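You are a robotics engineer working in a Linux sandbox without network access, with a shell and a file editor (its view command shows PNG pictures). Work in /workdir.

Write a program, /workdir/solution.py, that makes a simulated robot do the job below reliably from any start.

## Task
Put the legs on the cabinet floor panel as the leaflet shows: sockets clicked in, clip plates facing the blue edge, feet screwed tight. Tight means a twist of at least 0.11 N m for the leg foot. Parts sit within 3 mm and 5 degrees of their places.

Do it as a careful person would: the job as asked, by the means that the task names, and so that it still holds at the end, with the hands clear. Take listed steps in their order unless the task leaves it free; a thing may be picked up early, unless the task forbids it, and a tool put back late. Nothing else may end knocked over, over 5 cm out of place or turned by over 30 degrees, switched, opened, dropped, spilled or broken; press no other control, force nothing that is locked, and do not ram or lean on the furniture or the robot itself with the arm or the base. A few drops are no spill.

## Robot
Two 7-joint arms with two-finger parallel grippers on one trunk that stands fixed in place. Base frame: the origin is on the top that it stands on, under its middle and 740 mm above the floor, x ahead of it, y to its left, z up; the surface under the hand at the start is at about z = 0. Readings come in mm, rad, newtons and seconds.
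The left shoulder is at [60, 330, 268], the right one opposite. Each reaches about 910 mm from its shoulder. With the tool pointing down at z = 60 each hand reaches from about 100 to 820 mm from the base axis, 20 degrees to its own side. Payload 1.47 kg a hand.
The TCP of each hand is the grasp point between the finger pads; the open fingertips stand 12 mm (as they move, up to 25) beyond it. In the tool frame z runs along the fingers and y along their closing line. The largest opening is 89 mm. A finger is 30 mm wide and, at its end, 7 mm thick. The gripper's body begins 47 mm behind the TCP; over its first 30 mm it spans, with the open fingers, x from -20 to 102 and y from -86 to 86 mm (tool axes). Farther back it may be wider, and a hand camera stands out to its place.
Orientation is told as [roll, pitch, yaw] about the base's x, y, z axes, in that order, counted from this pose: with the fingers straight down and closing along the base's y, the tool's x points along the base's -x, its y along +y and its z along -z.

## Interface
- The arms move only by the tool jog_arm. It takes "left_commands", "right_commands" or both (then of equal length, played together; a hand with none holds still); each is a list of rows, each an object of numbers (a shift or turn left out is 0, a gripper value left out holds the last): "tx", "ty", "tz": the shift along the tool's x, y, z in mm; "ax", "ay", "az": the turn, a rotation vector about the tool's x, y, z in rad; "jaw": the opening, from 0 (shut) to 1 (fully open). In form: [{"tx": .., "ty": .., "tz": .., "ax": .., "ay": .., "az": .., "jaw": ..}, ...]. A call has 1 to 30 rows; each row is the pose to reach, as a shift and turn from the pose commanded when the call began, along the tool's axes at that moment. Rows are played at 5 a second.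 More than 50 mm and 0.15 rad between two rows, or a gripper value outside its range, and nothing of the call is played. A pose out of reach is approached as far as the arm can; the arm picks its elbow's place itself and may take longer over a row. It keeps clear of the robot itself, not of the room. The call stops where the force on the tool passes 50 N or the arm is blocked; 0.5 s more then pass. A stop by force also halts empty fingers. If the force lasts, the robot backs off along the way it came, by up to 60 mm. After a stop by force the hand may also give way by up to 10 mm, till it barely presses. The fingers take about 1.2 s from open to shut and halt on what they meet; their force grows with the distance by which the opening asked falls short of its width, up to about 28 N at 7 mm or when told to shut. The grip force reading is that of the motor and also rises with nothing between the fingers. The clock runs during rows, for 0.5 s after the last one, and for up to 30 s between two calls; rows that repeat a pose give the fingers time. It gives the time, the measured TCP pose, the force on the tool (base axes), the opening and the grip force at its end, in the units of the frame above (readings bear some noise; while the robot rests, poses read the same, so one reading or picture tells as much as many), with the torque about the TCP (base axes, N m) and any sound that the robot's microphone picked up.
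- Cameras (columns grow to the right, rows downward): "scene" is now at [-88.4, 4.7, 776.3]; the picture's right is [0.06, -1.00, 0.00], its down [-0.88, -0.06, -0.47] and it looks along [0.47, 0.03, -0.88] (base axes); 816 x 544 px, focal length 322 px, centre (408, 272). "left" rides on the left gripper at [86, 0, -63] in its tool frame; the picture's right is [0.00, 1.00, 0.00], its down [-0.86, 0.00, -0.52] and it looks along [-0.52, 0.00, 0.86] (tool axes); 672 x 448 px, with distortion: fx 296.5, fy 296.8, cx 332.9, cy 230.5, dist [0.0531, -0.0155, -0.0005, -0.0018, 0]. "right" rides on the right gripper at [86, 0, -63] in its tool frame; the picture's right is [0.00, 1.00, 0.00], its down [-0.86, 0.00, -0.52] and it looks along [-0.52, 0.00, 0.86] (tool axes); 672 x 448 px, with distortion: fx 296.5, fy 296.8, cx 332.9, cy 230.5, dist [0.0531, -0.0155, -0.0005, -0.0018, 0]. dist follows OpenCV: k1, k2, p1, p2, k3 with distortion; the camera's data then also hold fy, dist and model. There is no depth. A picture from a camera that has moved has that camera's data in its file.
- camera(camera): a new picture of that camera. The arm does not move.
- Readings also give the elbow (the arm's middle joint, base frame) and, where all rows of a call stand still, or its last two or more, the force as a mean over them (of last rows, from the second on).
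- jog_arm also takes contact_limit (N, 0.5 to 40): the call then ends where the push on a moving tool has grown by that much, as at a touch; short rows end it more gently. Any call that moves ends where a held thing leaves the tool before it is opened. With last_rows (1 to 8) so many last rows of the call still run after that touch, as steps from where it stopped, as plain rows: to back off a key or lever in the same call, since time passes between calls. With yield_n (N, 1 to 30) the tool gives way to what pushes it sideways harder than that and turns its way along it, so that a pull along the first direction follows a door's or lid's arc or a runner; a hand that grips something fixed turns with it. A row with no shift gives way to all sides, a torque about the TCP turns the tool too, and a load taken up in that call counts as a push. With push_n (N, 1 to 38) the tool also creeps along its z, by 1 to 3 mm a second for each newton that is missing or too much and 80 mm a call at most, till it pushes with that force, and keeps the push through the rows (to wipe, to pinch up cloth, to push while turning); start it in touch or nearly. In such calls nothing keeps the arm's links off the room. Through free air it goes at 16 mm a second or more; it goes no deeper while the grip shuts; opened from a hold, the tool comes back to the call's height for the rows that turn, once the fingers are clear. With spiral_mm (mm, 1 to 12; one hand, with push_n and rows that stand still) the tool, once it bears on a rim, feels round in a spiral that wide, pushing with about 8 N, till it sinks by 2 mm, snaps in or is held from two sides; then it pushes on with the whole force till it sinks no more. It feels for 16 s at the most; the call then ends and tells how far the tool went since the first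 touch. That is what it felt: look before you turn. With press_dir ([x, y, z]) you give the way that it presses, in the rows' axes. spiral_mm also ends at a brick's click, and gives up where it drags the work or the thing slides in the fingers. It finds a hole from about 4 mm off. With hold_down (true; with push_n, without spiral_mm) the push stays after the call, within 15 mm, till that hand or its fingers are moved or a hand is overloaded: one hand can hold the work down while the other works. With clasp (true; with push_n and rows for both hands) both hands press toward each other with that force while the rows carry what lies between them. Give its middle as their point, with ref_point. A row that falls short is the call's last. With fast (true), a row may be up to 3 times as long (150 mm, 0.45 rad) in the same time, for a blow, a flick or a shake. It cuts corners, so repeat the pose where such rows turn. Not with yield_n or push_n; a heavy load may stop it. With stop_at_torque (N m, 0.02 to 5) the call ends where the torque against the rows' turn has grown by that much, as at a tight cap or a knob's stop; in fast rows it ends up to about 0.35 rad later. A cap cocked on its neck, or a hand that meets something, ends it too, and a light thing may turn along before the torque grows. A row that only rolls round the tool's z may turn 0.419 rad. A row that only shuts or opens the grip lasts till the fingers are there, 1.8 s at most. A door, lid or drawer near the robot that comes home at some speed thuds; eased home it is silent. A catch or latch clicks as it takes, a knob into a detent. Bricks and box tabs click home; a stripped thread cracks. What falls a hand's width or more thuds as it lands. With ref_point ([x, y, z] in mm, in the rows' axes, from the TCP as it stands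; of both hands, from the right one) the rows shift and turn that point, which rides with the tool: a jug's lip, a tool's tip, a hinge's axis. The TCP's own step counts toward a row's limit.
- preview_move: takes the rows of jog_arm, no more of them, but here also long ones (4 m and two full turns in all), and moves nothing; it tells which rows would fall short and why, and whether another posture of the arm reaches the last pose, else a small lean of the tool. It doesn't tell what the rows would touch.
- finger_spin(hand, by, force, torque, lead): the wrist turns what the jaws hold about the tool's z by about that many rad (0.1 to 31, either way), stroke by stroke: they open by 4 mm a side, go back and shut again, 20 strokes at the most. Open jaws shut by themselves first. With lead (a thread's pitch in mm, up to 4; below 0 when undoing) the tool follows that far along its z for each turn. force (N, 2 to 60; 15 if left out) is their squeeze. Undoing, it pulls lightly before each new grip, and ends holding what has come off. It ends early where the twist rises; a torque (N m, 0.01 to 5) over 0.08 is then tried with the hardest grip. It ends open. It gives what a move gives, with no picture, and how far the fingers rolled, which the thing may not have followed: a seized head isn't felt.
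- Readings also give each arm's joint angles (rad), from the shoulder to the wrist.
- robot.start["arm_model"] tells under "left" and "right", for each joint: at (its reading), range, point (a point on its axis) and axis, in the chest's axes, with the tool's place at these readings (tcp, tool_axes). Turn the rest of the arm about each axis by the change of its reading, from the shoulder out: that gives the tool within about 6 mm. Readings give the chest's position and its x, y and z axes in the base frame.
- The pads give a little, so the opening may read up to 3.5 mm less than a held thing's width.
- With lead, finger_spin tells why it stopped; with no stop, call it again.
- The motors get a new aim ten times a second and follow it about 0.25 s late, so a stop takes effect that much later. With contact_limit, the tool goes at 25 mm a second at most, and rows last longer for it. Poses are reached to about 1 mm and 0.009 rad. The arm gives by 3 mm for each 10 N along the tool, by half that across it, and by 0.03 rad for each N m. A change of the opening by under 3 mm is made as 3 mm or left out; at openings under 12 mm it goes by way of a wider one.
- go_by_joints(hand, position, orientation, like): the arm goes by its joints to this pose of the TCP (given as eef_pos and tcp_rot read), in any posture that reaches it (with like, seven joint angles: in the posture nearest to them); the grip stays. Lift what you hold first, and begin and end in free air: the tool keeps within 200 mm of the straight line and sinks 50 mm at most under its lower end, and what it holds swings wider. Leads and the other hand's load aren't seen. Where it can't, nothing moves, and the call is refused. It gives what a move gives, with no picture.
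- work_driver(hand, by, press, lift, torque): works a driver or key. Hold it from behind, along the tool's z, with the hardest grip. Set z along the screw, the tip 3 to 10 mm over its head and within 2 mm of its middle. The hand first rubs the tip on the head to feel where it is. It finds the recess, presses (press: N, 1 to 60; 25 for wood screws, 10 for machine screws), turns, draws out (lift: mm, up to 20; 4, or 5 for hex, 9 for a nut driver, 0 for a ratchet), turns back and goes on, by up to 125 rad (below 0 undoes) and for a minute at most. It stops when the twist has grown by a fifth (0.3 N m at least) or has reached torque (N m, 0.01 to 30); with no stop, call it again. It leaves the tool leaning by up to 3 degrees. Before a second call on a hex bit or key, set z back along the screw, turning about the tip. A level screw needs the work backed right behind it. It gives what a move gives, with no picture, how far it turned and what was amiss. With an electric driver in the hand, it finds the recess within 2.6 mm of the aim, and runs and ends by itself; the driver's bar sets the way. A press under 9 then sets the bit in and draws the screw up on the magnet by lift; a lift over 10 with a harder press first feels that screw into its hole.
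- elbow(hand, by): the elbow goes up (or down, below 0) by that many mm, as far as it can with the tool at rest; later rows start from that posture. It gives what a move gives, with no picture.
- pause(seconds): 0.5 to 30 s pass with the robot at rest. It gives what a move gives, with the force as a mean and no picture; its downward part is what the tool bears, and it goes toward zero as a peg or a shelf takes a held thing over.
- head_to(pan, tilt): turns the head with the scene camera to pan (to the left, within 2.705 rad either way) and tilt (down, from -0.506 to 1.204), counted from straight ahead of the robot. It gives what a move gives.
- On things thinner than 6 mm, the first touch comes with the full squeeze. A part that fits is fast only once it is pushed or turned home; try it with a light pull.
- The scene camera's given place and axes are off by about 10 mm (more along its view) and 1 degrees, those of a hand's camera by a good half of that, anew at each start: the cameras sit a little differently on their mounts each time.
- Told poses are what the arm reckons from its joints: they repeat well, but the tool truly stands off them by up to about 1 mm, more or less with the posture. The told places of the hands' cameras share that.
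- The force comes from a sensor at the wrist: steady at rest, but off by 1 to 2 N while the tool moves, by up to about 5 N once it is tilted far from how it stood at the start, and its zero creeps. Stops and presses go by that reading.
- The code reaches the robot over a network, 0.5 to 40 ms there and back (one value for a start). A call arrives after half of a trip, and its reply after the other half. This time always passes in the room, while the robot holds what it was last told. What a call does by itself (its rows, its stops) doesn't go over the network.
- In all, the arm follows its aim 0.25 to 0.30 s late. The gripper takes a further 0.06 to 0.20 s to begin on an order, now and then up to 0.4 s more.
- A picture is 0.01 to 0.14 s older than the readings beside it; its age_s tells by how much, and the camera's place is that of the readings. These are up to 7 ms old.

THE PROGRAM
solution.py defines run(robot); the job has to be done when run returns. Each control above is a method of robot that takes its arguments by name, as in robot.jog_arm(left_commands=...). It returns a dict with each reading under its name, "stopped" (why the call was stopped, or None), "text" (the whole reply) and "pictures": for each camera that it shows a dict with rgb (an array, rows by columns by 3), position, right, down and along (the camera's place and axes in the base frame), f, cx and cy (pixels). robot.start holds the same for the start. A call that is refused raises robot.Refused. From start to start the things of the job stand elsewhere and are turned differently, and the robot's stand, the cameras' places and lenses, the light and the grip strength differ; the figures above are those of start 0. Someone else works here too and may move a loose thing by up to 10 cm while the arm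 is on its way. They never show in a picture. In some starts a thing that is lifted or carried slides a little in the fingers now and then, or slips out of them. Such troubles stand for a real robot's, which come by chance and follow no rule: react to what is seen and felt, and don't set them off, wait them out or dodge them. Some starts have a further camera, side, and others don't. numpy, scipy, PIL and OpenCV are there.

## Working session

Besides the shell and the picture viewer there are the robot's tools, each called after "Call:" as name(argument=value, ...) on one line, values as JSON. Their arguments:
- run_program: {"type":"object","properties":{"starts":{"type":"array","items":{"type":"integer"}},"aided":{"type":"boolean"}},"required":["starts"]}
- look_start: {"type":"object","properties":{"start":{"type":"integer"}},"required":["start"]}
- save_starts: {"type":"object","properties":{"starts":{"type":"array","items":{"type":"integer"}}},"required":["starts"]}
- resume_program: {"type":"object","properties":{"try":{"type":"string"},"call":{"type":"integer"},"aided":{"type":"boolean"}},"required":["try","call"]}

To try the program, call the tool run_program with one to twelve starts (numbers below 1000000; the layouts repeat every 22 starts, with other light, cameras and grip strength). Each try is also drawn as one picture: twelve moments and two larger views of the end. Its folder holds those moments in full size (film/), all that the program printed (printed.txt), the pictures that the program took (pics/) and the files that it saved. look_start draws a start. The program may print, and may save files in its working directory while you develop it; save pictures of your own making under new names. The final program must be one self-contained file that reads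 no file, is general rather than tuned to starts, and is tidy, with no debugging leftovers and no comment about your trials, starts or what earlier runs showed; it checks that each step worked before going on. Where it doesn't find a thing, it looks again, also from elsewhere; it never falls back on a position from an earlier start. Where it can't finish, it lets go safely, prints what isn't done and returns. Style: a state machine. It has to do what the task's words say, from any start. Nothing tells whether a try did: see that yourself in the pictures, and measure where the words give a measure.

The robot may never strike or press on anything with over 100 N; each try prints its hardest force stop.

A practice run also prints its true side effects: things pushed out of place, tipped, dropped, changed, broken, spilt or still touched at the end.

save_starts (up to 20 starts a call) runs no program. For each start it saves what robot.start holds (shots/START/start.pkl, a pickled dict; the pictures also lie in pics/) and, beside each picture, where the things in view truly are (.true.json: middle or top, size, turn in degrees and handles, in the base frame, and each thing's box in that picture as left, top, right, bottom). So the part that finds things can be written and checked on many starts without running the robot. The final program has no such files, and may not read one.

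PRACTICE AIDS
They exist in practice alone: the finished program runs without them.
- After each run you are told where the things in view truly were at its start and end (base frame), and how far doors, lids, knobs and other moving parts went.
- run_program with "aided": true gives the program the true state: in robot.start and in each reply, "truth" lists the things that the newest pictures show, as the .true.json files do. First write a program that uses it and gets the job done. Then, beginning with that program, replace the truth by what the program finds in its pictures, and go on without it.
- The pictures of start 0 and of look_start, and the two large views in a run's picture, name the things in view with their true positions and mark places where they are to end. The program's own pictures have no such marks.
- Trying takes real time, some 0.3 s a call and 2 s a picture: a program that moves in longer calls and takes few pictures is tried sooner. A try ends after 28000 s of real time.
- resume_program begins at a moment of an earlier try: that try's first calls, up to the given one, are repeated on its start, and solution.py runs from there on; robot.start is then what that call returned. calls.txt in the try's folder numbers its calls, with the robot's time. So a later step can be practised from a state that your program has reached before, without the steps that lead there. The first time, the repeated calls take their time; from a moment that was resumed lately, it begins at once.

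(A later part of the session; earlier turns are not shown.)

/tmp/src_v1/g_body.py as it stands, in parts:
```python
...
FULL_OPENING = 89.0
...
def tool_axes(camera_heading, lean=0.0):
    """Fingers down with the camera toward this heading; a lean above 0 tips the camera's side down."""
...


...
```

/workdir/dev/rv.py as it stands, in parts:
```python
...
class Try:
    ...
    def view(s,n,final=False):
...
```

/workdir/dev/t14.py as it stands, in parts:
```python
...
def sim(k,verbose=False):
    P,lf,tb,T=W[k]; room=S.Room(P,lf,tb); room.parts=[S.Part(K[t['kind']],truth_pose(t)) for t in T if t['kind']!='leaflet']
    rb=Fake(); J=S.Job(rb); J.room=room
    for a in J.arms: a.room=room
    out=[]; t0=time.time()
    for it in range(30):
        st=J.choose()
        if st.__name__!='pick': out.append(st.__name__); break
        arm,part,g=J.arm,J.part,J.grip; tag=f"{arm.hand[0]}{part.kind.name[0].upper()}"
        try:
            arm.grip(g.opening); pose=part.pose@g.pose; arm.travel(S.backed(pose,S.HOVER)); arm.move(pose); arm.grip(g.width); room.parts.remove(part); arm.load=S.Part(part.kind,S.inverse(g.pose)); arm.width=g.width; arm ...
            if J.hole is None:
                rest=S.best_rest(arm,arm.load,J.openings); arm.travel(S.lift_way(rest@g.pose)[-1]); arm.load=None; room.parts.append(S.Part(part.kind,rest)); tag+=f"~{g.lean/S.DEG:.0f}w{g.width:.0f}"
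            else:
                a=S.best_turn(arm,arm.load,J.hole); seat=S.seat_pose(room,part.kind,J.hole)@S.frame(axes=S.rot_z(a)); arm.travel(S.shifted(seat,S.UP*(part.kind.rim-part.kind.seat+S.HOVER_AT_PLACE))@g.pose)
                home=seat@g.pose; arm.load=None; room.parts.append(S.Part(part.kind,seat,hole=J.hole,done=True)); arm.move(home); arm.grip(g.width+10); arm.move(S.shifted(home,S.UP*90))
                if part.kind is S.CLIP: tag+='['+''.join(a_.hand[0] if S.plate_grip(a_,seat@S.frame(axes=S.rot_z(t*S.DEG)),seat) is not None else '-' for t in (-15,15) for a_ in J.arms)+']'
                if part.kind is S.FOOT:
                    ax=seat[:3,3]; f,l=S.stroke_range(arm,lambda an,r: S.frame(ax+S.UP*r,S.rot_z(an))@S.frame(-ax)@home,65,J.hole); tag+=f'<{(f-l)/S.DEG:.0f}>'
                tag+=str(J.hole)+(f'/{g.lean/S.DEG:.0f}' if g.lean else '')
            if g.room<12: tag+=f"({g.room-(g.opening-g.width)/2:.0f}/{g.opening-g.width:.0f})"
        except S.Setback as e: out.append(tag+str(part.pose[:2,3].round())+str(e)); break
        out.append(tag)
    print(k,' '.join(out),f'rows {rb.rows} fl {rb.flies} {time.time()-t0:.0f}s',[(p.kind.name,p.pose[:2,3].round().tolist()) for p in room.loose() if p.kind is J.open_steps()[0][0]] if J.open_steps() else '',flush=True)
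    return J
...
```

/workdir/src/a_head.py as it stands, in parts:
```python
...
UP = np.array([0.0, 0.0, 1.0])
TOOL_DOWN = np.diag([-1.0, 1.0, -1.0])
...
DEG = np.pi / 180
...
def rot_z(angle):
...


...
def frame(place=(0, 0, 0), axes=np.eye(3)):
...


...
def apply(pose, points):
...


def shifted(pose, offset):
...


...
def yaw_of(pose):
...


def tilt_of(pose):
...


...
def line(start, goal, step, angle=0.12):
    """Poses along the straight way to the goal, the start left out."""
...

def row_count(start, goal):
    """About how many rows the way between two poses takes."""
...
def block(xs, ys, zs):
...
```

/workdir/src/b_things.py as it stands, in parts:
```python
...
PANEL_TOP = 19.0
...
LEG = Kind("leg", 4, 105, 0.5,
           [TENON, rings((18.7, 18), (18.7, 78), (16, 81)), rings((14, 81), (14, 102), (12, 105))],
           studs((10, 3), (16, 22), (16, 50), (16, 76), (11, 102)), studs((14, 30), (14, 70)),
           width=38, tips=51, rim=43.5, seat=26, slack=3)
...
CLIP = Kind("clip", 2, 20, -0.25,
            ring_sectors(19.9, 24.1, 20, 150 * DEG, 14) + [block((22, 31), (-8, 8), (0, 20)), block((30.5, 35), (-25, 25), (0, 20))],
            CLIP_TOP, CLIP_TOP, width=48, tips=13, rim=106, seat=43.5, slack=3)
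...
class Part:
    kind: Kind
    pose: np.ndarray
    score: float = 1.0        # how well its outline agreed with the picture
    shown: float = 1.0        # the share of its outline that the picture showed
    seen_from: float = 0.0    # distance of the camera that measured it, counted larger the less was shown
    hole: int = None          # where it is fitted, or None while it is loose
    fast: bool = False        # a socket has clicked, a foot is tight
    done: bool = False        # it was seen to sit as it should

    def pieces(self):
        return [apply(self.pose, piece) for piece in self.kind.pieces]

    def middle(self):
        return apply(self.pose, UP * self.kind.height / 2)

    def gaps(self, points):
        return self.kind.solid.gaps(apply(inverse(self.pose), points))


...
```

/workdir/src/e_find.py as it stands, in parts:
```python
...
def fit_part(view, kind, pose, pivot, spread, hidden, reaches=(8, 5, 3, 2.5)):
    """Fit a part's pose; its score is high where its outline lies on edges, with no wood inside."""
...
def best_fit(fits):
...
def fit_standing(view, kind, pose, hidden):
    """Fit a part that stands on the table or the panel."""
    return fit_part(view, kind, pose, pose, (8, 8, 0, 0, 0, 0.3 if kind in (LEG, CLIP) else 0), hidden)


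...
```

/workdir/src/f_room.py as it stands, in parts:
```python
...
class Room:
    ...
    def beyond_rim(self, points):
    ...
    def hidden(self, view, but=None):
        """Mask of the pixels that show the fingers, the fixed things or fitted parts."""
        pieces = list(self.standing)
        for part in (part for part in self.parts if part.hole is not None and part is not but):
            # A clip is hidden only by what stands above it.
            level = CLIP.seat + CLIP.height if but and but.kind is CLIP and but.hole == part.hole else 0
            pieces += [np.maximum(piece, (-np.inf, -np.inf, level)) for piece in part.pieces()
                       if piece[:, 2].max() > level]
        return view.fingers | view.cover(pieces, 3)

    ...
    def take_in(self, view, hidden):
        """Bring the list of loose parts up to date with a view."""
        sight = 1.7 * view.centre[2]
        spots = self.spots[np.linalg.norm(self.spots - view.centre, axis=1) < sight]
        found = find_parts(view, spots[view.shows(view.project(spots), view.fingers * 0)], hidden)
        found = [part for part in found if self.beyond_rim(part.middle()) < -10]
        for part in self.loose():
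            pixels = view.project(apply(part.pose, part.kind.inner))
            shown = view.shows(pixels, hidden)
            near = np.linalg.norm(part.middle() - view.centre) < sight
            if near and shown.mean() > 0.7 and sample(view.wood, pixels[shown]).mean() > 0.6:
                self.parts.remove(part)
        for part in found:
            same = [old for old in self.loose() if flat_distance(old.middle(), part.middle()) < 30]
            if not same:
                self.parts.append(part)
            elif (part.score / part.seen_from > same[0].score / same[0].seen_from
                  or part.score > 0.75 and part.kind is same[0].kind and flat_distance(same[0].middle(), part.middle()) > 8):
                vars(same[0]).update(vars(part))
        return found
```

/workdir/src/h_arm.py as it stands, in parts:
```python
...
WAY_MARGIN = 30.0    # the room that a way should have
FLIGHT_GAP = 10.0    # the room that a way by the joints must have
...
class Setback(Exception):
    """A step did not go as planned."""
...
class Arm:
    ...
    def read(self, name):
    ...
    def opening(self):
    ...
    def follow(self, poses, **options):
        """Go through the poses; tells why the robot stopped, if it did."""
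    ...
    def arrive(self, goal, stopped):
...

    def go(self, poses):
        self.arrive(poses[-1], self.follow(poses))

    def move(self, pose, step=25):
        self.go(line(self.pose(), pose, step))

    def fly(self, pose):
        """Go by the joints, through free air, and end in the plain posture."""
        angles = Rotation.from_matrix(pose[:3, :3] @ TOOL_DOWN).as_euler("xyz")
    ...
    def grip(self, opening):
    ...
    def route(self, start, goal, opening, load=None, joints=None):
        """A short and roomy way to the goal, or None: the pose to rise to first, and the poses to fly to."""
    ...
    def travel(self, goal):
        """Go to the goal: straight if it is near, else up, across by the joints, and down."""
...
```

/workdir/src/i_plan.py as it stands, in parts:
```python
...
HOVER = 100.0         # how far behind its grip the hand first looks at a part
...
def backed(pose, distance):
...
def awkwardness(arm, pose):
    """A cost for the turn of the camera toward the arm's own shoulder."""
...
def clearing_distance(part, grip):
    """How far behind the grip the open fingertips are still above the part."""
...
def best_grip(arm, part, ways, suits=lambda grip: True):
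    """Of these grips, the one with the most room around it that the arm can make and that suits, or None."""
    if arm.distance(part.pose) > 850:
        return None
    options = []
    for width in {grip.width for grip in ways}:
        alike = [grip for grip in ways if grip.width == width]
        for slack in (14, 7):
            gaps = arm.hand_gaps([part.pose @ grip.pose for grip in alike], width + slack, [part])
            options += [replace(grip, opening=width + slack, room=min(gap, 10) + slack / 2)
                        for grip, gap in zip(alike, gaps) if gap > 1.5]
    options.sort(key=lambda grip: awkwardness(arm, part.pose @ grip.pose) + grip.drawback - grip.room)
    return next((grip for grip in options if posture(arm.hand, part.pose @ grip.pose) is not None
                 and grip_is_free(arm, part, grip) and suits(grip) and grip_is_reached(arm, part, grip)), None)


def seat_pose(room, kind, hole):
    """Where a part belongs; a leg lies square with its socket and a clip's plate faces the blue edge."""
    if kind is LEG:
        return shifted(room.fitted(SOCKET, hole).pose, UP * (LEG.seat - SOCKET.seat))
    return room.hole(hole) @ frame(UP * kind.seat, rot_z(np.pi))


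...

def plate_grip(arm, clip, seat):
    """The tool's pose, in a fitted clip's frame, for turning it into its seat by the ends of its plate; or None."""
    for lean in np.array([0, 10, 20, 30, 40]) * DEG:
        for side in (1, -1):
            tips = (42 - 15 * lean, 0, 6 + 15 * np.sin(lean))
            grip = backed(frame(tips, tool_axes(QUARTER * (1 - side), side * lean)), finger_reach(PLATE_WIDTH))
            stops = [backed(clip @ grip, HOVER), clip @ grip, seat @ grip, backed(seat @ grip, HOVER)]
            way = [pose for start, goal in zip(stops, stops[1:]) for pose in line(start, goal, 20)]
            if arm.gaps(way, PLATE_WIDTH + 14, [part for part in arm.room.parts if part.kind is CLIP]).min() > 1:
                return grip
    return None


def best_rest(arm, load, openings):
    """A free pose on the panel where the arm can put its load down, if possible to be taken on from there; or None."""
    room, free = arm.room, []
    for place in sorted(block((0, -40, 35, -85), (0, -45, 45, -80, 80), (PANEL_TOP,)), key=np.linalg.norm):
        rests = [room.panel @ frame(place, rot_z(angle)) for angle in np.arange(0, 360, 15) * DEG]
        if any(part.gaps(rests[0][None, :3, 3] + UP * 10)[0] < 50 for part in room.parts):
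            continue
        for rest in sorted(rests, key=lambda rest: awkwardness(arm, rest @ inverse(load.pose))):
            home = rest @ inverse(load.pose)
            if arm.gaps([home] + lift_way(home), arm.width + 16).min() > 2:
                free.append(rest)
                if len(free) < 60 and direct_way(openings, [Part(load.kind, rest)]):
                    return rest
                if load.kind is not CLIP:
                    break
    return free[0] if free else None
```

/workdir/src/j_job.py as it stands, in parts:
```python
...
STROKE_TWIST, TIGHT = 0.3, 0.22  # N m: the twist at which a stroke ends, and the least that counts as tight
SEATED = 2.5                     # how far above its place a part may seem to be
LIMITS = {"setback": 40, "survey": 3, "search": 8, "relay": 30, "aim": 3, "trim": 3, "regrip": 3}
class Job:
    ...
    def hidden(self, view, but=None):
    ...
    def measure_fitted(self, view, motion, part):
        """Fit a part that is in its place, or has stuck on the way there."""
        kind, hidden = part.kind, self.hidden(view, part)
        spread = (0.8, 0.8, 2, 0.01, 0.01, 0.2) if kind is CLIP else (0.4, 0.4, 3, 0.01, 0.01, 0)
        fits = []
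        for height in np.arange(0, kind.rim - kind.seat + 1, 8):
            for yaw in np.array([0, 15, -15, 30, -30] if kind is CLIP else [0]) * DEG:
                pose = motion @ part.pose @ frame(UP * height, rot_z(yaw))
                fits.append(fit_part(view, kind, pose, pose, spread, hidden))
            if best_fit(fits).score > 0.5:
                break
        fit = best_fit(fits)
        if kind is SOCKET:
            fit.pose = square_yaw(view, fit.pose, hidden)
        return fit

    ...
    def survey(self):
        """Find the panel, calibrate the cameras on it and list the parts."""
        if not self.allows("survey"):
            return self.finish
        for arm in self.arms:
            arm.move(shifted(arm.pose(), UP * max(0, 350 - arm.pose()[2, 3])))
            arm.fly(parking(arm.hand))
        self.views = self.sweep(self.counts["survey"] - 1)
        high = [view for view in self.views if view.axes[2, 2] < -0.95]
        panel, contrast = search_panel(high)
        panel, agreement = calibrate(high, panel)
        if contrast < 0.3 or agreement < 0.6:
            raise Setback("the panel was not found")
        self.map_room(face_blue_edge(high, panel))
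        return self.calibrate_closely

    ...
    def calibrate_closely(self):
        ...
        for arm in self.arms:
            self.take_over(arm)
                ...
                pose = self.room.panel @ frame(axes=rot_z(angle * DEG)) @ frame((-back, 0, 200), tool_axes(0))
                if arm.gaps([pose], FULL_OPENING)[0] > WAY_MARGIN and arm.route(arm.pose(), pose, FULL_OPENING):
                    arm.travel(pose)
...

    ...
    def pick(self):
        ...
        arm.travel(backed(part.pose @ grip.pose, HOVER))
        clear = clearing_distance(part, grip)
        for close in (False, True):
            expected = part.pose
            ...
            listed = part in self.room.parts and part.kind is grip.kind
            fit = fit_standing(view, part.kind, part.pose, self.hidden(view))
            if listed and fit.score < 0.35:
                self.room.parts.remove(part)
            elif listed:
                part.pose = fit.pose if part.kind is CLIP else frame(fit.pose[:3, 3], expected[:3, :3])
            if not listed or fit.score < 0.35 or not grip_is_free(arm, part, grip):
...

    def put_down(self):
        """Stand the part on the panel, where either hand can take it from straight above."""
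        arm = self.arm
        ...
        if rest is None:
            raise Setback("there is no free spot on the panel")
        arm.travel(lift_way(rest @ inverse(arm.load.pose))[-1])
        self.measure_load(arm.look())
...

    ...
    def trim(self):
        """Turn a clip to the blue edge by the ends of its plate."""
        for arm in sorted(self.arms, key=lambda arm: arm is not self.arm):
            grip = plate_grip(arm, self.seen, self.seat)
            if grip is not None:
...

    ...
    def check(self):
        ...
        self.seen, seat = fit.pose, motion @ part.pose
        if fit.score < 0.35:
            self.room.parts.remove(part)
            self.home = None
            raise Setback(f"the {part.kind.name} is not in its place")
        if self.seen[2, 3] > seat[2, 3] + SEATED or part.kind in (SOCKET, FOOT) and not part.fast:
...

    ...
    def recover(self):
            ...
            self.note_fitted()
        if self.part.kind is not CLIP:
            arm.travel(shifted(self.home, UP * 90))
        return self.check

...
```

View /workdir/view/a.png

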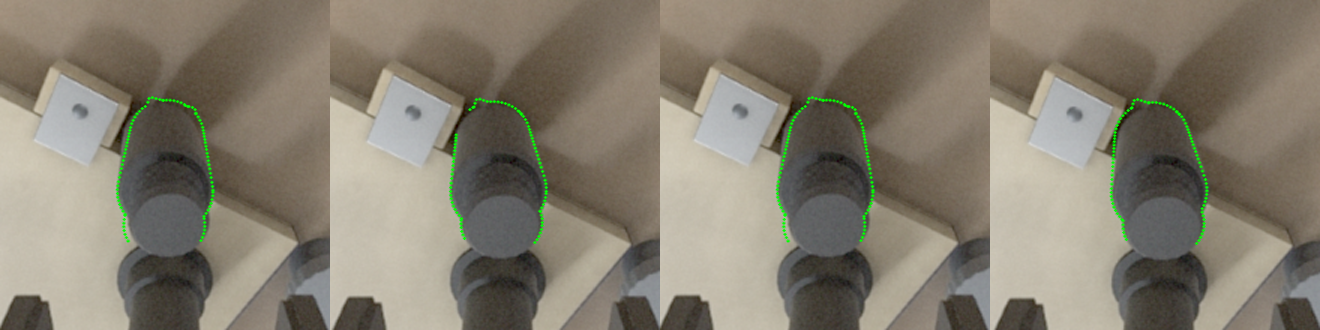

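```bash
cd /workdir && python3 - <<'E'
def sub(f,*pairs):
    s=open(f).read()
    for a,b in pairs:
        assert s.count(a)==1,(f,a,s.count(a))
        s=s.replace(a,b)
    open(f,'w').write(s)
sub('src/b_things.py',('''    done: bool = False        # it was seen to sit as it should
''','''    done: bool = False        # it was seen to sit as it should
    tried: list = field(default_factory=list)    # tool poses from which it could not be made out or gripped
'''),('''    def gaps(self, points):
        return self.kind.solid''','''    def was_tried(self, pose):
        return any(row_count(pose, old) < 6 for old in self.tried)

    def gaps(self, points):
        return self.kind.solid'''))
sub('src/e_find.py',('''    """Fit a part that stands on the table or the panel."""
    return fit_part(view, kind, pose, pose, (8, 8, 0, 0, 0, 0.3 if kind in (LEG, CLIP) else 0), hidden)
''','''    """Fit a part that stands on the table or the panel; a leg may lean on something."""
    fit = fit_part(view, kind, pose, pose, (8, 8, 0, 0, 0, 0.3 if kind in (LEG, CLIP) else 0), hidden)
    if kind is LEG and fit.score < 0.6:
        leaning = fit_part(view, kind, pose, pose, (8, 8, 0, 0.05, 0.05, 0.3), hidden)
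        if leaning.score > fit.score + 0.15:
            at_grip = apply(leaning.pose, UP * (LEG.tips + 12))
            return replace(leaning, pose=frame((*at_grip[:2], pose[2, 3]), rot_z(yaw_of(leaning.pose))))
    return fit
'''))
sub('src/f_room.py',('''        """Mask of the pixels that show the fingers, the fixed things or fitted parts."""
        pieces = list(self.standing)
''','''        """Mask of the pixels that show the fingers, fitted parts or, unless one part is looked at, fixed things."""
        pieces = [] if but else list(self.standing)
'''),("                vars(same[0]).update(vars(part))\n","                vars(same[0]).update(vars(part), tried=same[0].tried)\n"))
sub('src/h_arm.py',('''    def go(self, poses):
        self.arrive(poses[-1], self.follow(poses))

    def move(self, pose, step=25):
        self.go(line(self.pose(), pose, step))
''','''    def go(self, poses):
        """Go through the poses; a hand that sinks goes slowly and stops at a touch."""
        sinks = poses[-1][2, 3] < self.pose()[2, 3] - 8
        self.arrive(poses[-1], self.follow(poses, **({"contact_limit": 8} if sinks else {})))

    def move(self, pose, step=25):
        self.go(line(self.pose(), pose, step))
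'''))
sub('src/i_plan.py',('''    options.sort(key=lambda grip: awkwardness(arm, part.pose @ grip.pose) + grip.drawback - grip.room)
''','''    options.sort(key=lambda grip: awkwardness(arm, part.pose @ grip.pose) + grip.drawback - grip.room
                 + 20 * part.was_tried(backed(part.pose @ grip.pose, HOVER)))
'''),('''def seat_pose(room''','''def viewpoint(arm, part):
    """A pose from which the arm sees the part from a new side, or None."""
    poses = [backed(frame(part.middle(), tool_axes(side * DEG, lean)), 130)
             for lean in (0, -20 * DEG, 20 * DEG) for side in range(0, 360, 45)]
    poses.sort(key=lambda pose: awkwardness(arm, pose) + 8 * tilt_of(pose @ frame(axes=TOOL_DOWN)))
    return next((pose for pose in poses if not part.was_tried(pose) and arm.gaps([pose], arm.opening())[0] > FLIGHT_GAP
                 and arm.route(arm.pose(), pose, arm.opening())), None)


def seat_pose(room'''),
('''    """The tool's pose, in a fitted clip's frame, for turning it into its seat by the ends of its plate; or None."""
    for lean in np.array([0, 10, 20, 30, 40]) * DEG:
        for side in (1, -1):
            tips = (42 - 15 * lean, 0, 6 + 15 * np.sin(lean))
''','''    """The tool's pose, in a fitted clip's frame, for turning it into its seat; or None.

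    The fingers take the ends of the plate from the front, or else the ring from behind."""
    for lean in np.array([0, 10, 20, 30, 40, -30, -40, -50]) * DEG:
        for side in (1, -1):
            tips = (42 - 15 * lean if lean >= 0 else 0, 0, 6 + 15 * abs(np.sin(lean)) if lean >= 0 else 11)
'''),("def plate_grip(","def turning_grip("),
('''    """A free pose on the panel where the arm can put its load down, if possible to be taken on from there; or None."""
    room, free = arm.room, []
    for place in sorted(block((0, -40, 35, -85), (0, -45, 45, -80, 80), (PANEL_TOP,)), key=np.linalg.norm):
        rests = [room.panel @ frame(place, rot_z(angle)) for angle in np.arange(0, 360, 15) * DEG]
        if any(part.gaps(rests[0][None, :3, 3] + UP * 10)[0] < 50 for part in room.parts):
            continue
''','''    """A free pose where the arm can put its load down, if possible to be taken on from there; or None."""
    room, free = arm.room, []
    on_panel = block((0, -40, 35, -85), (0, -45, 45, -80, 80), (PANEL_TOP,))
    beside = block((0, -80, 80), (-300, 300, -380, 380), (0,))
    for place in sorted(np.vstack([on_panel, beside]), key=np.linalg.norm):
        rests = [room.panel @ frame(place, rot_z(angle)) for angle in np.arange(0, 360, 15) * DEG]
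        if room.beyond_rim(rests[0][:3, 3]) > -60 or room.gaps(rests[0][None, :3, 3] + UP * 60)[0] < 50 or any(
                part.gaps(rests[0][None, :3, 3] + UP * 10)[0] < 50 for part in room.parts):
            continue
'''))
sub('src/j_job.py',('''SEATED = 2.5 ''','''SEATED = 4.0 '''),
('''        for height in np.arange(0, kind.rim - kind.seat + 1, 8):
''','''        for height in np.arange(0, kind.rim - kind.seat + 4, 7):
'''),
('''                fits.append(fit_part(view, kind, pose, pose, spread, hidden))
            if best_fit(fits).score > 0.5:
                break
''','''                fits.append(fit_part(view, kind, pose, pose, spread, hidden))
                fits[-1].score -= 0.005 * height
'''),
('''            fit = fit_standing(view, part.kind, part.pose, self.hidden(view))
            if listed and fit.score < 0.35:
                self.room.parts.remove(part)
            elif listed:
''','''            fit = fit_standing(view, part.kind, part.pose, self.hidden(view, part))
            if listed and fit.score < 0.35:
                if len(part.tried) > 2:
                    self.room.parts.remove(part)
            elif listed:
'''),
('''        clear = clearing_distance(part, grip)
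''','''        part.tried.append(arm.pose())
        clear = clearing_distance(part, grip)
'''),
('''            raise Setback("there is no free spot on the panel")
''','''            return self.finish
'''),
('''        """Stand the part on the panel, where either hand can take it from straight above."""''','''        """Stand the part where it can be taken from straight above."""'''),
('''        """Turn a clip to the blue edge by the ends of its plate."""''','''        """Turn a clip so that its plate faces the blue edge."""'''),
("grip = plate_grip(arm","grip = turning_grip(arm"),
('''        if fit.score < 0.35:
            self.room.parts.remove(part)
            self.home = None
''','''        if fit.score < 0.45:
            part.tried.append(view.tool)
            pose = viewpoint(self.arm, part) if len(part.tried) < 3 else None
            if pose is not None:
                self.arm.travel(pose)
                return self.check
            self.room.parts.remove(part)
            self.home = None
'''),
('''        if self.part.kind is not CLIP:
            arm.travel(shifted(self.home, UP * 90))
''',''),
("> WAY_MARGIN and arm.route(arm.pose(), pose, FULL_OPENING):","> WAY_MARGIN and arm.route(arm.pose(), pose, FULL_OPENING):"))
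E
sed -i 's/S.plate_grip/S.turning_grip/' dev/t14.py; ./build.sh; cd dev; (timeout 570 python3 t17.py 5 11 14 > a.txt 2>&1 &  timeout 570 python3 t17.py 16 18 > b.txt 2>&1; wait); cat a.txt b.txt | sed 's/<180>//g'; sed -n 463,499p ../runs/025_start2/debug.txt | cut -c1-150
```

```text
1892 solution.py
5 rS0 rS1 rS3 lS2 rL0 rL1 lL2 lL~20w38 lL3 lC[lrlr]1 lC~20w48 rC[-rl-]0 rF1 rF3 lF0 lF2 finish rows 418 fl 37 26s 
11 lS0/30(2/14) lS2 lS1 lS3 lL0/30 lL2 lL1 rL~20w38 rL3 lC[lrlr]1 lC~40w48(2/7) lC[----]0/30 lF2 lF<67>0/30 lF1 lF~30w53 lF<165>3 finish rows 455 fl 38 38s 
14 rS0 rS1 lS2 lS3 rL0 lL2 rL~20w38 rL1 lL~20w38 lL3 rC[-rl-]0 lC~20w56 lC[lrlr]1 lF0 lF2 lF1 rF~20w53 rF3 finish rows 442 fl 44 20s 
16 rS0 rS1 lS2 lS~20w46 lS3 rL0 lL2 rL~20w38 rL1 lL~20w38 lL3 rC~0w11 rC[-rl-]0 lC~20w48 lC[lrlr]1 lF0 lF2 lF1 rF~20w53 rF3 finish rows 466 fl 46 30s 
18 lS0/30 lS2 rS~20w46 rS1 lS~20w46 lS3 lL0/30 lL2 lL1 rL~20w38 rL3 rC[lrlr]1 lC[lrl-]0/30 lF<165>0/30 lF2 rF1 rF~20w53 rF3 finish rows 451 fl 43 38s 
== pick cpu33 right clip [309.8, 18.8, 19.0] hole 1 lean 0 room 17 op 62
   327 t446 r jog1  [325.1 7.5 157.1] [-0.1 -0.5 -130.2] F[0.0 0.1 0.0] T[-0.01 -0.01 0.00] op62.1  
   328 t447 r jog2  [310.7 19.3 154.4] [-0.1 -0.1 -120.1] F[0.2 0.4 -0.1] T[-0.04 0.00 0.01] op62.1  
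   329 look
   330 t448 r jog4  [310.4 18.3 69.1] [-0.1 0.0 -120.2] F[0.2 0.3 0.3] T[-0.01 0.00 0.00] op62.1  
   331 look
   332 t449 r jog1  [309.2 18.5 70.1] [0.0 0.1 -118.4] F[0.1 0.1 0.1] T[-0.02 0.00 0.01] op62.1  
   333 t451 r jog4 cont6 [309.6 18.5 55.1] [0.0 0.1 -118.4] F[-0.3 0.0 0.1] T[0.00 -0.04 0.00] op62.1  
   334 t452 r jog1  [309.5 18.5 55.0] [0.0 0.1 -118.4] F[-0.2 0.0 0.3] T[-0.01 -0.03 0.00] op48.1  
   335 t454 r jog5  [308.5 18.4 154.6] [0.0 0.1 -118.4] F[-0.1 0.0 -0.2] T[0.01 0.01 -0.02] op48.1  
   336 look
  load clip s0.60 in tool [0.18, -0.15, 36.37] ax[0.0, 0.0] yaw-178.1 moved [-0.1, -0.2, -0.4] [-0.0, 0.1, -1.8]
== aim cpu34
   337 t456 r go_  [224.1 -121.8 217.0] [-0.1 0.0 -178.1] F[0.0 0.1 -0.3] T[-0.02 0.00 -0.01] op48.1  
   338 look
  load clip s0.81 in tool [0.45, 0.06, 36.63] ax[-0.1, 0.0] yaw-179.2 moved [-0.3, 0.2, -0.3] [-0.0, 0.1, 1.1]
  panel [0.08, -0.27, 0.0] -0.0
== insert cpu34
   339 t457 r jog2  [224.7 -120.9 174.8] [0.1 -0.2 -179.3] F[-0.1 -0.1 0.0] T[0.03 -0.01 -0.02] op48.1  
   340 t460 r jog10 cont3 [224.9 -120.4 147.1] [0.1 -0.2 -179.3] F[-0.1 0.0 -0.1] T[-0.01 -0.01 -0.01] op48.1  
   341 t461 r jog2  [224.7 -121.7 146.8] [0.1 -0.2 -179.3] F[0.0 0.0 -0.3] T[0.01 0.00 -0.01] op48.1  
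   342 t463 r jog21 cont2.5 [224.9 -121.2 139.0] [0.1 -0.2 -179.3] F[-0.1 0.0 0.0] T[0.00 0.00 0.00] op48.1 stopped in row 11 (right hand): the force 
   343 t464 r jog3  [225.2 -121.3 138.7] [-0.2 -0.3 -179.3] F[-1.7 1.2 3.6] T[0.08 0.08 -0.01] op48.1  
   344 t465 r jog2  [224.9 -121.4 147.2] [0.1 -0.2 -179.3] F[-0.1 -0.1 0.1] T[0.01 -0.02 -0.01] op48.1  
   345 t466 r jog2  [223.7 -121.5 147.1] [0.1 -0.2 -179.3] F[0.0 0.0 0.1] T[0.00 0.00 -0.01] op48.1  
   346 t467 r jog2  [223.7 -120.1 147.0] [0.1 -0.2 -179.3] F[-0.1 0.0 0.2] T[0.01 -0.01 -0.01] op48.1  
   347 t472 r jog21 cont2.5 [224.0 -119.9 125.6] [0.1 -0.2 -179.3] F[0.1 0.0 0.0] T[-0.02 0.02 0.01] op48.1  
   348 t476 r jog20 cont2.5 [224.1 -120.1 105.8] [0.1 -0.2 -179.3] F[0.0 -0.1 0.1] T[-0.01 0.00 0.01] op48.1  
   349 t481 r jog20 cont2.5 [224.0 -120.1 85.5] [0.1 -0.2 -179.3] F[0.2 0.0 -0.1] T[-0.01 0.03 0.01] op48.1  
== let_go cpu34
   350 t482 r jog1  [224.0 -120.1 85.5] [0.1 -0.2 -179.3] F[0.2 0.0 0.0] T[-0.01 0.04 0.01] op58.0  
   351 t484 r jog4  [223.2 -120.6 175.8] [0.1 -0.2 -179.3] F[0.3 0.0 -0.2] T[-0.01 0.05 0.00] op58.0  
== check cpu34
   352 look
  panel [-0.01, 0.1, -0.0] -0.03
  fitted clip 1 s0.53 off [-0.1, -0.1, -0.1] [0.1, -0.0, -5.9]
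== trim cpu34
```

Call:
run_program(starts=[11,100,101,102,103,104,105,106])

```text
start 11: the program ran to its end; ended at 388 s after 234 calls; force stops 0; side effects: none; picture: runs/026_start11/film.png
truly, at the start (base frame, mm): cabinet leg middle [383.0, 615.0, 52.0], turned 101.0 degrees; toe kick clip middle [165.0, 398.0, 10.0], turned 128.0 degrees; cabinet leg middle [324.0, -237.0, 52.0], turned -45.0 degrees; toe kick clip middle [55.0, -132.0, 10.0], turned 94.0 degrees; cabinet leg middle [182.0, 552.0, 52.0], turned 80.0 degrees; cabinet leg middle [53.0, -204.0, 52.0], turned -85.0 degrees; leg socket middle [292.0, 568.0, 18.0], turned -23.0 degrees; leg foot middle [53.0, 228.0, 19.0], turned -119.0 degrees; leg socket middle [231.0, -320.0, 18.0], turned -106.0 degrees; leg foot middle [144.0, -68.0, 19.0], turned -55.0 degrees; leg socket middle [540.0, 462.0, 18.0], turned -110.0 degrees; leg foot middle [72.0, 432.0, 19.0], turned 33.0 degrees; leg socket middle [240.0, -168.0, 18.0], turned -82.0 degrees; leg foot middle [411.0, -185.0, 19.0], turned -70.0 degrees; leaflet middle [525.0, 131.0, 133.0], turned -93.0 degrees
truly, at the end (base frame, mm): cabinet leg middle [383.0, 615.0, 52.0], turned 101.0 degrees; toe kick clip middle [165.0, 398.0, 10.0], turned 128.0 degrees; cabinet leg middle [324.0, -237.0, 52.0], turned -45.0 degrees; toe kick clip middle [55.0, -132.0, 10.0], turned 94.0 degrees; cabinet leg middle [182.0, 552.0, 52.0], turned 80.0 degrees; cabinet leg middle [59.0, -200.0, 52.0], turned -86.0 degrees; leg socket middle [345.0, 310.0, 26.0], turned 160.0 degrees; leg foot middle [53.0, 228.0, 19.0], turned -119.0 degrees; leg socket middle [175.0, 310.0, 26.0], turned -104.0 degrees; leg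 foot middle [144.0, -68.0, 19.0], turned -55.0 degrees; leg socket middle [345.0, 30.0, 26.0], turned 72.0 degrees; leg foot middle [72.0, 432.0, 19.0], turned 33.0 degrees; leg socket middle [175.0, 30.0, 26.0], turned -82.0 degrees; leg foot middle [411.0, -185.0, 19.0], turned -70.0 degrees
Setback: the left arm did not arrive: it fell short
Setback: the left arm has no free way
Setback: the left arm has no free way
Setback: the left arm has no free way
Setback: the left arm has no free way
Setback: the left arm has no free way
Setback: the left arm has no free way
Setback: the left arm has no free way
Setback: the left arm has no free way
Setback: the left arm has no free way
Setback: the left arm has no free way
Setback: the left arm has no free way
Setback: the left arm has no free way
Setback: the left arm has no free way
Setback: the left arm has no free way
Setback: the left arm has no free way
Setback: the left arm has no free way
Setback: the left arm has no free way
Setback: the left arm has no free way
Setback: the left arm has no free way
Setback: the left arm has no free way
Setback: the left arm has no free way
Setback: the left arm has no free way
Setback: the left arm has no free way
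Setback: the left arm has no free way
Setback: the left arm has no free way
Setback: the left arm has no free way
Setback: the left arm has no free way
Setback: the left arm has no free way
Setback: the left arm has no free way
Setback: the left arm has no free way
Setback: the left arm has no free way
Setback: the left arm has no free way
Setback: the left arm has no free way
Setback: the left arm has no free way
Setback: the left arm has no free way
Setback: the left arm has no free way
Setback: the left arm has no free way
Setback: the left arm has no free way
Setback: the left arm has no free way
Setback: the left arm has no free way
Not done: leg 1, leg 2, leg 3, leg 4, clip 1, clip 2, foot 1, foot 2, foot 3, foot 4

start 100: the program ran to its end; ended at 1333 s after 763 calls; force stops 1, the hardest at 55 N; side effects: none; picture: runs/026_start100/film.png
truly, at the start (base frame, mm): cabinet leg middle [352.0, 261.0, 52.0], turned -71.0 degrees; toe kick clip middle [358.0, 380.0, 10.0], turned 137.0 degrees; cabinet leg middle [386.0, -309.0, 52.0], turned 82.0 degrees; toe kick clip middle [265.0, -389.0, 10.0], turned -69.0 degrees; cabinet leg middle [603.0, 336.0, 52.0], turned -25.0 degrees; cabinet leg middle [86.0, -197.0, 52.0], turned -142.0 degrees; leg foot middle [139.0, 181.0, 19.0], turned -44.0 degrees; leg socket middle [286.0, -484.0, 18.0], turned -10.0 degrees; leg foot middle [182.0, -211.0, 19.0], turned 166.0 degrees; leg socket middle [519.0, 452.0, 18.0], turned 101.0 degrees; leg foot middle [182.0, 364.0, 19.0], turned 69.0 degrees; leg socket middle [289.0, -278.0, 18.0], turned -170.0 degrees; leg foot middle [421.0, -420.0, 19.0], turned 27.0 degrees; leaflet middle [578.0, 41.0, 133.0], turned -89.0 degrees
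truly, at the end (base frame, mm): cabinet leg middle [395.0, 160.0, 78.0], turned -144.0 degrees; toe kick clip middle [219.0, 160.0, 53.0], turned -89.0 degrees; cabinet leg middle [225.0, -120.0, 78.0], turned 98.0 degrees; toe kick clip middle [219.0, -120.0, 53.0], turned -90.0 degrees; cabinet leg middle [225.0, 160.0, 78.0], turned -170.0 degrees; cabinet leg middle [395.0, -120.0, 78.0], turned -102.0 degrees; leg socket middle [395.0, 160.0, 26.0], turned -52.0 degrees; leg foot middle [225.0, 160.0, 125.0], turned 71.0 degrees; leg socket middle [395.0, -120.0, 26.0], turned 170.0 degrees; leg foot middle [395.0, -120.0, 125.0], turned 131.0 degrees; leg socket middle [225.0, 160.0, 26.0], turned 12.0 degrees; leg foot middle [395.0, 160.0, 125.0], turned -50.0 degrees; leg socket middle [225.0, -120.0, 26.0], turned -80.0 degrees; leg foot middle [225.0, -120.0, 125.0], turned 85.0 degrees
Setback: the panel was not found
All parts are fitted.

start 101: the program ran to its end; ended at 823 s after 529 calls; force stops 0; side effects: none; picture: runs/026_start101/film.png
truly, at the start (base frame, mm): cabinet leg middle [154.0, 169.0, 52.0], turned 47.0 degrees; toe kick clip middle [72.0, 194.0, 10.0], turned 161.0 degrees; cabinet leg middle [739.0, -106.0, 52.0], turned 106.0 degrees; toe kick clip middle [541.0, -460.0, 10.0], turned -64.0 degrees; cabinet leg middle [209.0, 125.0, 52.0], turned -176.0 degrees; cabinet leg middle [697.0, -298.0, 52.0], turned -148.0 degrees; leg socket middle [129.0, 24.0, 18.0], turned -1.0 degrees; leg foot middle [-40.0, -94.0, 19.0], turned 46.0 degrees; leg socket middle [483.0, -321.0, 18.0], turned 149.0 degrees; leg foot middle [450.0, -415.0, 19.0], turned -131.0 degrees; leg socket middle [47.0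, 81.0, 18.0], turned -47.0 degrees; leg foot middle [95.0, -194.0, 19.0], turned 150.0 degrees; leg socket middle [635.0, -238.0, 18.0], turned 56.0 degrees; leg foot middle [574.0, -565.0, 19.0], turned -65.0 degrees; leaflet middle [524.0, 56.0, 133.0], turned -42.0 degrees
truly, at the end (base frame, mm): cabinet leg middle [307.0, 39.0, 78.0], turned 12.0 degrees; toe kick clip middle [358.0, -128.0, 43.0], turned 30.0 degrees; cabinet leg middle [506.0, -159.0, 78.0], turned -48.0 degrees; toe kick clip middle [183.0, -86.0, 53.0], turned -46.0 degrees; cabinet leg middle [187.0, -81.0, 78.0], turned 87.0 degrees; cabinet leg middle [386.0, -279.0, 78.0], turned -79.0 degrees; leg socket middle [506.0, -159.0, 26.0], turned 133.0 degrees; leg foot middle [-40.0, -94.0, 19.0], turned 46.0 degrees; leg socket middle [308.0, 39.0, 26.0], turned -169.0 degrees; leg foot middle [450.0, -415.0, 19.0], turned -131.0 degrees; leg socket middle [187.0, -81.0, 26.0], turned -93.0 degrees; leg foot middle [95.0, -194.0, 19.0], turned 150.0 degrees; leg socket middle [385.0, -279.0, 26.0], turned 101.0 degrees; leg foot middle [574.0, -565.0, 19.0], turned -65.0 degrees
Setback: the right arm did not arrive: it fell short
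Setback: the clip slipped out of the fingers
Not done: clip 2, foot 1, foot 2, foot 3, foot 4

start 102: the program ran to its end; ended at 444 s after 316 calls; force stops 0; side effects: none; picture: runs/026_start102/film.png
truly, at the start (base frame, mm): cabinet leg middle [39.0, 488.0, 52.0], turned 120.0 degrees; toe kick clip middle [71.0, 216.0, 10.0], turned -94.0 degrees; cabinet leg middle [69.0, -180.0, 52.0], turned 35.0 degrees; toe kick clip middle [124.0, -71.0, 10.0], turned -103.0 degrees; cabinet leg middle [476.0, 481.0, 52.0], turned -159.0 degrees; cabinet leg middle [295.0, -411.0, 52.0], turned 110.0 degrees; leg socket middle [241.0, 437.0, 18.0], turned 71.0 degrees; leg foot middle [178.0, 561.0, 19.0], turned -137.0 degrees; leg socket middle [269.0, -140.0, 18.0], turned -60.0 degrees; leg foot middle [386.0, -299.0, 19.0], turned -16.0 degrees; leg socket middle [307.0, 543.0, 18.0], turned -2.0 degrees; leg foot middle [410.0, 377.0, 19.0], turned 150.0 degrees; leg socket middle [435.0, -165.0, 18.0], turned -37.0 degrees; leg foot middle [186.0, -325.0, 19.0], turned 126.0 degrees; leaflet middle [562.0, 131.0, 133.0], turned -90.0 degrees
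truly, at the end (base frame, mm): cabinet leg middle [39.0, 488.0, 52.0], turned 120.0 degrees; toe kick clip middle [71.0, 216.0, 10.0], turned -94.0 degrees; cabinet leg middle [69.0, -180.0, 52.0], turned 35.0 degrees; toe kick clip middle [124.0, -71.0, 10.0], turned -103.0 degrees; cabinet leg middle [476.0, 481.0, 52.0], turned -159.0 degrees; cabinet leg middle [295.0, -411.0, 52.0], turned 110.0 degrees; leg socket middle [453.0, -22.0, 39.0], turned 96.0 degrees; leg foot middle [178.0, 561.0, 19.0], turned -137.0 degrees; leg socket middle [225.0, -20.0, 26.0], turned -60.0 degrees; leg foot middle [386.0, -299.0, 19.0], turned -16.0 degrees; leg socket middle [395.0, 260.0, 26.0], turned -178.0 degrees; leg foot middle [410.0, 377.0, 19.0], turned 150.0 degrees; leg socket middle [225.0, 260.0, 26.0], turned -127.0 degrees; leg foot middle [186.0, -325.0, 19.0], turned 126.0 degrees
Setback: the socket slipped out of the fingers
Not done: socket 4, leg 1, leg 2, leg 3, leg 4, clip 1, clip 2, foot 1, foot 2, foot 3, foot 4

start 103: the program ran to its end; ended at 1022 s after 677 calls; force stops 0; side effects: none; picture: runs/026_start103/film.png
truly, at the start (base frame, mm): cabinet leg middle [542.0, 438.0, 52.0], turned 61.0 degrees; toe kick clip middle [161.0, 235.0, 10.0], turned -54.0 degrees; cabinet leg middle [455.0, -250.0, 52.0], turned -13.0 degrees; toe kick clip middle [354.0, -286.0, 10.0], turned -77.0 degrees; cabinet leg middle [380.0, 318.0, 52.0], turned -7.0 degrees; cabinet leg middle [147.0, -227.0, 52.0], turned -98.0 degrees; leg socket middle [113.0, 61.0, 18.0], turned 20.0 degrees; leg foot middle [391.0, 423.0, 19.0], turned 29.0 degrees; leg socket middle [514.0, -509.0, 18.0], turned -60.0 degrees; leg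 foot middle [260.0, -442.0, 19.0], turned 170.0 degrees; leg socket middle [384.0, 229.0, 18.0], turned 63.0 degrees; leg foot middle [548.0, 261.0, 19.0], turned 143.0 degrees; leg socket middle [466.0, -371.0, 18.0], turned 34.0 degrees; leg foot middle [217.0, -329.0, 19.0], turned 68.0 degrees; leaflet middle [618.0, -98.0, 133.0], turned -92.0 degrees
truly, at the end (base frame, mm): cabinet leg middle [275.0, 110.0, 78.0], turned -27.0 degrees; toe kick clip middle [268.0, 109.0, 53.0], turned -89.0 degrees; cabinet leg middle [275.0, -170.0, 78.0], turned 34.0 degrees; toe kick clip middle [310.0, -106.0, 43.0], turned -145.0 degrees; cabinet leg middle [445.0, 110.0, 78.0], turned -146.0 degrees; cabinet leg middle [445.0, -170.0, 78.0], turned -69.0 degrees; leg socket middle [445.0, -170.0, 26.0], turned 21.0 degrees; leg foot middle [391.0, 423.0, 19.0], turned 29.0 degrees; leg socket middle [445.0, 110.0, 26.0], turned -145.0 degrees; leg foot middle [260.0, -442.0, 19.0], turned 170.0 degrees; leg socket middle [275.0, 110.0, 26.0], turned -27.0 degrees; leg foot middle [548.0, 261.0, 19.0], turned 143.0 degrees; leg socket middle [275.0, -170.0, 26.0], turned 124.0 degrees; leg foot middle [217.0, -329.0, 19.0], turned 68.0 degrees
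Setback: the leg did not go in
Setback: the leg did not go in
Setback: the leg did not go in
Setback: the leg did not go in
Setback: the leg did not go in
Setback: the clip slipped out of the fingers
Not done: clip 2, foot 1, foot 2, foot 3, foot 4

start 104: the program ran to its end; ended at 1367 s after 781 calls; force stops 0; side effects: none; picture: runs/026_start104/film.png
truly, at the start (base frame, mm): cabinet leg middle [364.0, 602.0, 52.0], turned 92.0 degrees; toe kick clip middle [107.0, 199.0, 10.0], turned 8.0 degrees; cabinet leg middle [386.0, -118.0, 52.0], turned 149.0 degrees; toe kick clip middle [244.0, -111.0, 10.0], turned -70.0 degrees; cabinet leg middle [209.0, -406.0, 52.0], turned 96.0 degrees; leg foot middle [121.0, 76.0, 19.0], turned 9.0 degrees; leg socket middle [374.0, -409.0, 18.0], turned -33.0 degrees; leg foot middle [99.0, -205.0, 19.0], turned 137.0 degrees; leg foot middle [495.0, 400.0, 19.0], turned -1.0 degrees; leg socket middle [469.0, -222.0, 18.0], turned -23.0 degrees; leg foot middle [312.0, -258.0, 19.0], turned 116.0 degrees; leaflet middle [579.0, 74.0, 133.0], turned -90.0 degrees
truly, at the end (base frame, mm): cabinet leg middle [395.0, 260.0, 78.0], turned -68.0 degrees; toe kick clip middle [218.0, -20.0, 53.0], turned -90.0 degrees; cabinet leg middle [225.0, 260.0, 78.0], turned 65.0 degrees; toe kick clip middle [218.0, 260.0, 53.0], turned -88.0 degrees; cabinet leg middle [395.0, -20.0, 78.0], turned 37.0 degrees; cabinet leg middle [225.0, -20.0, 78.0], turned 144.0 degrees; leg socket middle [395.0, 260.0, 26.0], turned -66.0 degrees; leg foot middle [395.0, 260.0, 125.0], turned -24.0 degrees; leg socket middle [225.0, -20.0, 26.0], turned 56.0 degrees; leg foot middle [395.0, -20.0,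 125.0], turned 165.0 degrees; leg socket middle [395.0, -20.0, 26.0], turned 129.0 degrees; leg foot middle [225.0, 260.0, 125.0], turned -63.0 degrees; leg socket middle [225.0, 260.0, 26.0], turned -113.0 degrees; leg foot middle [225.0, -20.0, 125.0], turned -126.0 degrees
All parts are fitted.

start 105: the program ran to its end; ended at 1256 s after 707 calls; force stops 1, the hardest at 50 N; side effects: none; picture: runs/026_start105/film.png
truly, at the start (base frame, mm): cabinet leg middle [439.0, 289.0, 52.0], turned 67.0 degrees; toe kick clip middle [272.0, 523.0, 10.0], turned -156.0 degrees; cabinet leg middle [384.0, -302.0, 52.0], turned 61.0 degrees; toe kick clip middle [197.0, -207.0, 10.0], turned 45.0 degrees; cabinet leg middle [346.0, 395.0, 52.0], turned 60.0 degrees; cabinet leg middle [331.0, -237.0, 52.0], turned -81.0 degrees; leg socket middle [169.0, 207.0, 18.0], turned 41.0 degrees; leg foot middle [239.0, 394.0, 19.0], turned 111.0 degrees; leg socket middle [413.0, -392.0, 18.0], turned -50.0 degrees; leg foot middle [551.0, -315.0, 19.0], turned -169.0 degrees; leg socket middle [434.0, 391.0, 18.0], turned 169.0 degrees; leg foot middle [577.0, 563.0, 19.0], turned 150.0 degrees; leg socket middle [542.0, -220.0, 18.0], turned -62.0 degrees; leg foot middle [183.0, -382.0, 19.0], turned -38.0 degrees; leaflet middle [600.0, 54.0, 133.0], turned -90.0 degrees
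truly, at the end (base frame, mm): cabinet leg middle [275.0, -70.0, 78.0], turned 129.0 degrees; toe kick clip middle [269.0, 210.0, 53.0], turned -91.0 degrees; cabinet leg middle [445.0, -70.0, 78.0], turned 116.0 degrees; toe kick clip middle [269.0, -70.0, 53.0], turned -90.0 degrees; cabinet leg middle [275.0, 210.0, 78.0], turned -13.0 degrees; cabinet leg middle [445.0, 210.0, 78.0], turned -141.0 degrees; leg socket middle [445.0, 210.0, 26.0], turned 41.0 degrees; leg foot middle [445.0, 210.0, 125.0], turned -10.0 degrees; leg socket middle [275.0, -70.0, 26.0], turned 40.0 degrees; leg foot middle [275.0, -70.0, 125.0], turned -110.0 degrees; leg socket middle [275.0, 210.0, 26.0], turned 79.0 degrees; leg foot middle [275.0, 210.0, 125.0], turned 88.0 degrees; leg socket middle [445.0, -70.0, 26.0], turned 118.0 degrees; leg foot middle [445.0, -70.0, 125.0], turned 79.0 degrees
All parts are fitted.

start 106: the program ran to its end; ended at 1524 s after 834 calls; force stops 0; side effects: none; picture: runs/026_start106/film.png
truly, at the start (base frame, mm): cabinet leg middle [305.0, 485.0, 52.0], turned 33.0 degrees; toe kick clip middle [229.0, 412.0, 10.0], turned 2.0 degrees; cabinet leg middle [166.0, -310.0, 52.0], turned 117.0 degrees; toe kick clip middle [471.0, -240.0, 10.0], turned 35.0 degrees; cabinet leg middle [320.0, 382.0, 52.0], turned 165.0 degrees; cabinet leg middle [29.0, -112.0, 52.0], turned 73.0 degrees; leg socket middle [44.0, 224.0, 18.0], turned -169.0 degrees; leg socket middle [225.0, -145.0, 18.0], turned 78.0 degrees; leg foot middle [319.0, -382.0, 19.0], turned 176.0 degrees; leg foot middle [441.0, 383.0, 19.0], turned 94.0 degrees; leg socket middle [130.0, -177.0, 18.0], turned 52.0 degrees; leg foot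 middle [-23.0, -228.0, 19.0], turned -156.0 degrees; leaflet middle [507.0, 80.0, 133.0], turned -90.0 degrees
truly, at the end (base frame, mm): cabinet leg middle [175.0, -20.0, 78.0], turned 76.0 degrees; toe kick clip middle [168.0, 260.0, 53.0], turned -90.0 degrees; cabinet leg middle [175.0, 260.0, 78.0], turned 50.0 degrees; toe kick clip middle [169.0, -20.0, 53.0], turned -87.0 degrees; cabinet leg middle [345.0, -20.0, 78.0], turned -159.0 degrees; cabinet leg middle [345.0, 260.0, 78.0], turned 98.0 degrees; leg socket middle [345.0, 260.0, 26.0], turned -170.0 degrees; leg foot middle [175.0, -20.0, 125.0], turned 92.0 degrees; leg socket middle [175.0, -20.0, 26.0], turned 78.0 degrees; leg foot middle [175.0, 260.0, 125.0], turned 87.0 degrees; leg socket middle [345.0, -20.0, 26.0], turned -67.0 degrees; leg foot middle [345.0, 260.0, 125.0], turned -29.0 degrees; leg socket middle [175.0, 260.0, 26.0], turned -38.0 degrees; leg foot middle [345.0, -20.0, 125.0], turned -158.0 degrees
Setback: the socket did not go in
Setback: the socket did not go in
Setback: the left arm has no free way
All parts are fitted.
```

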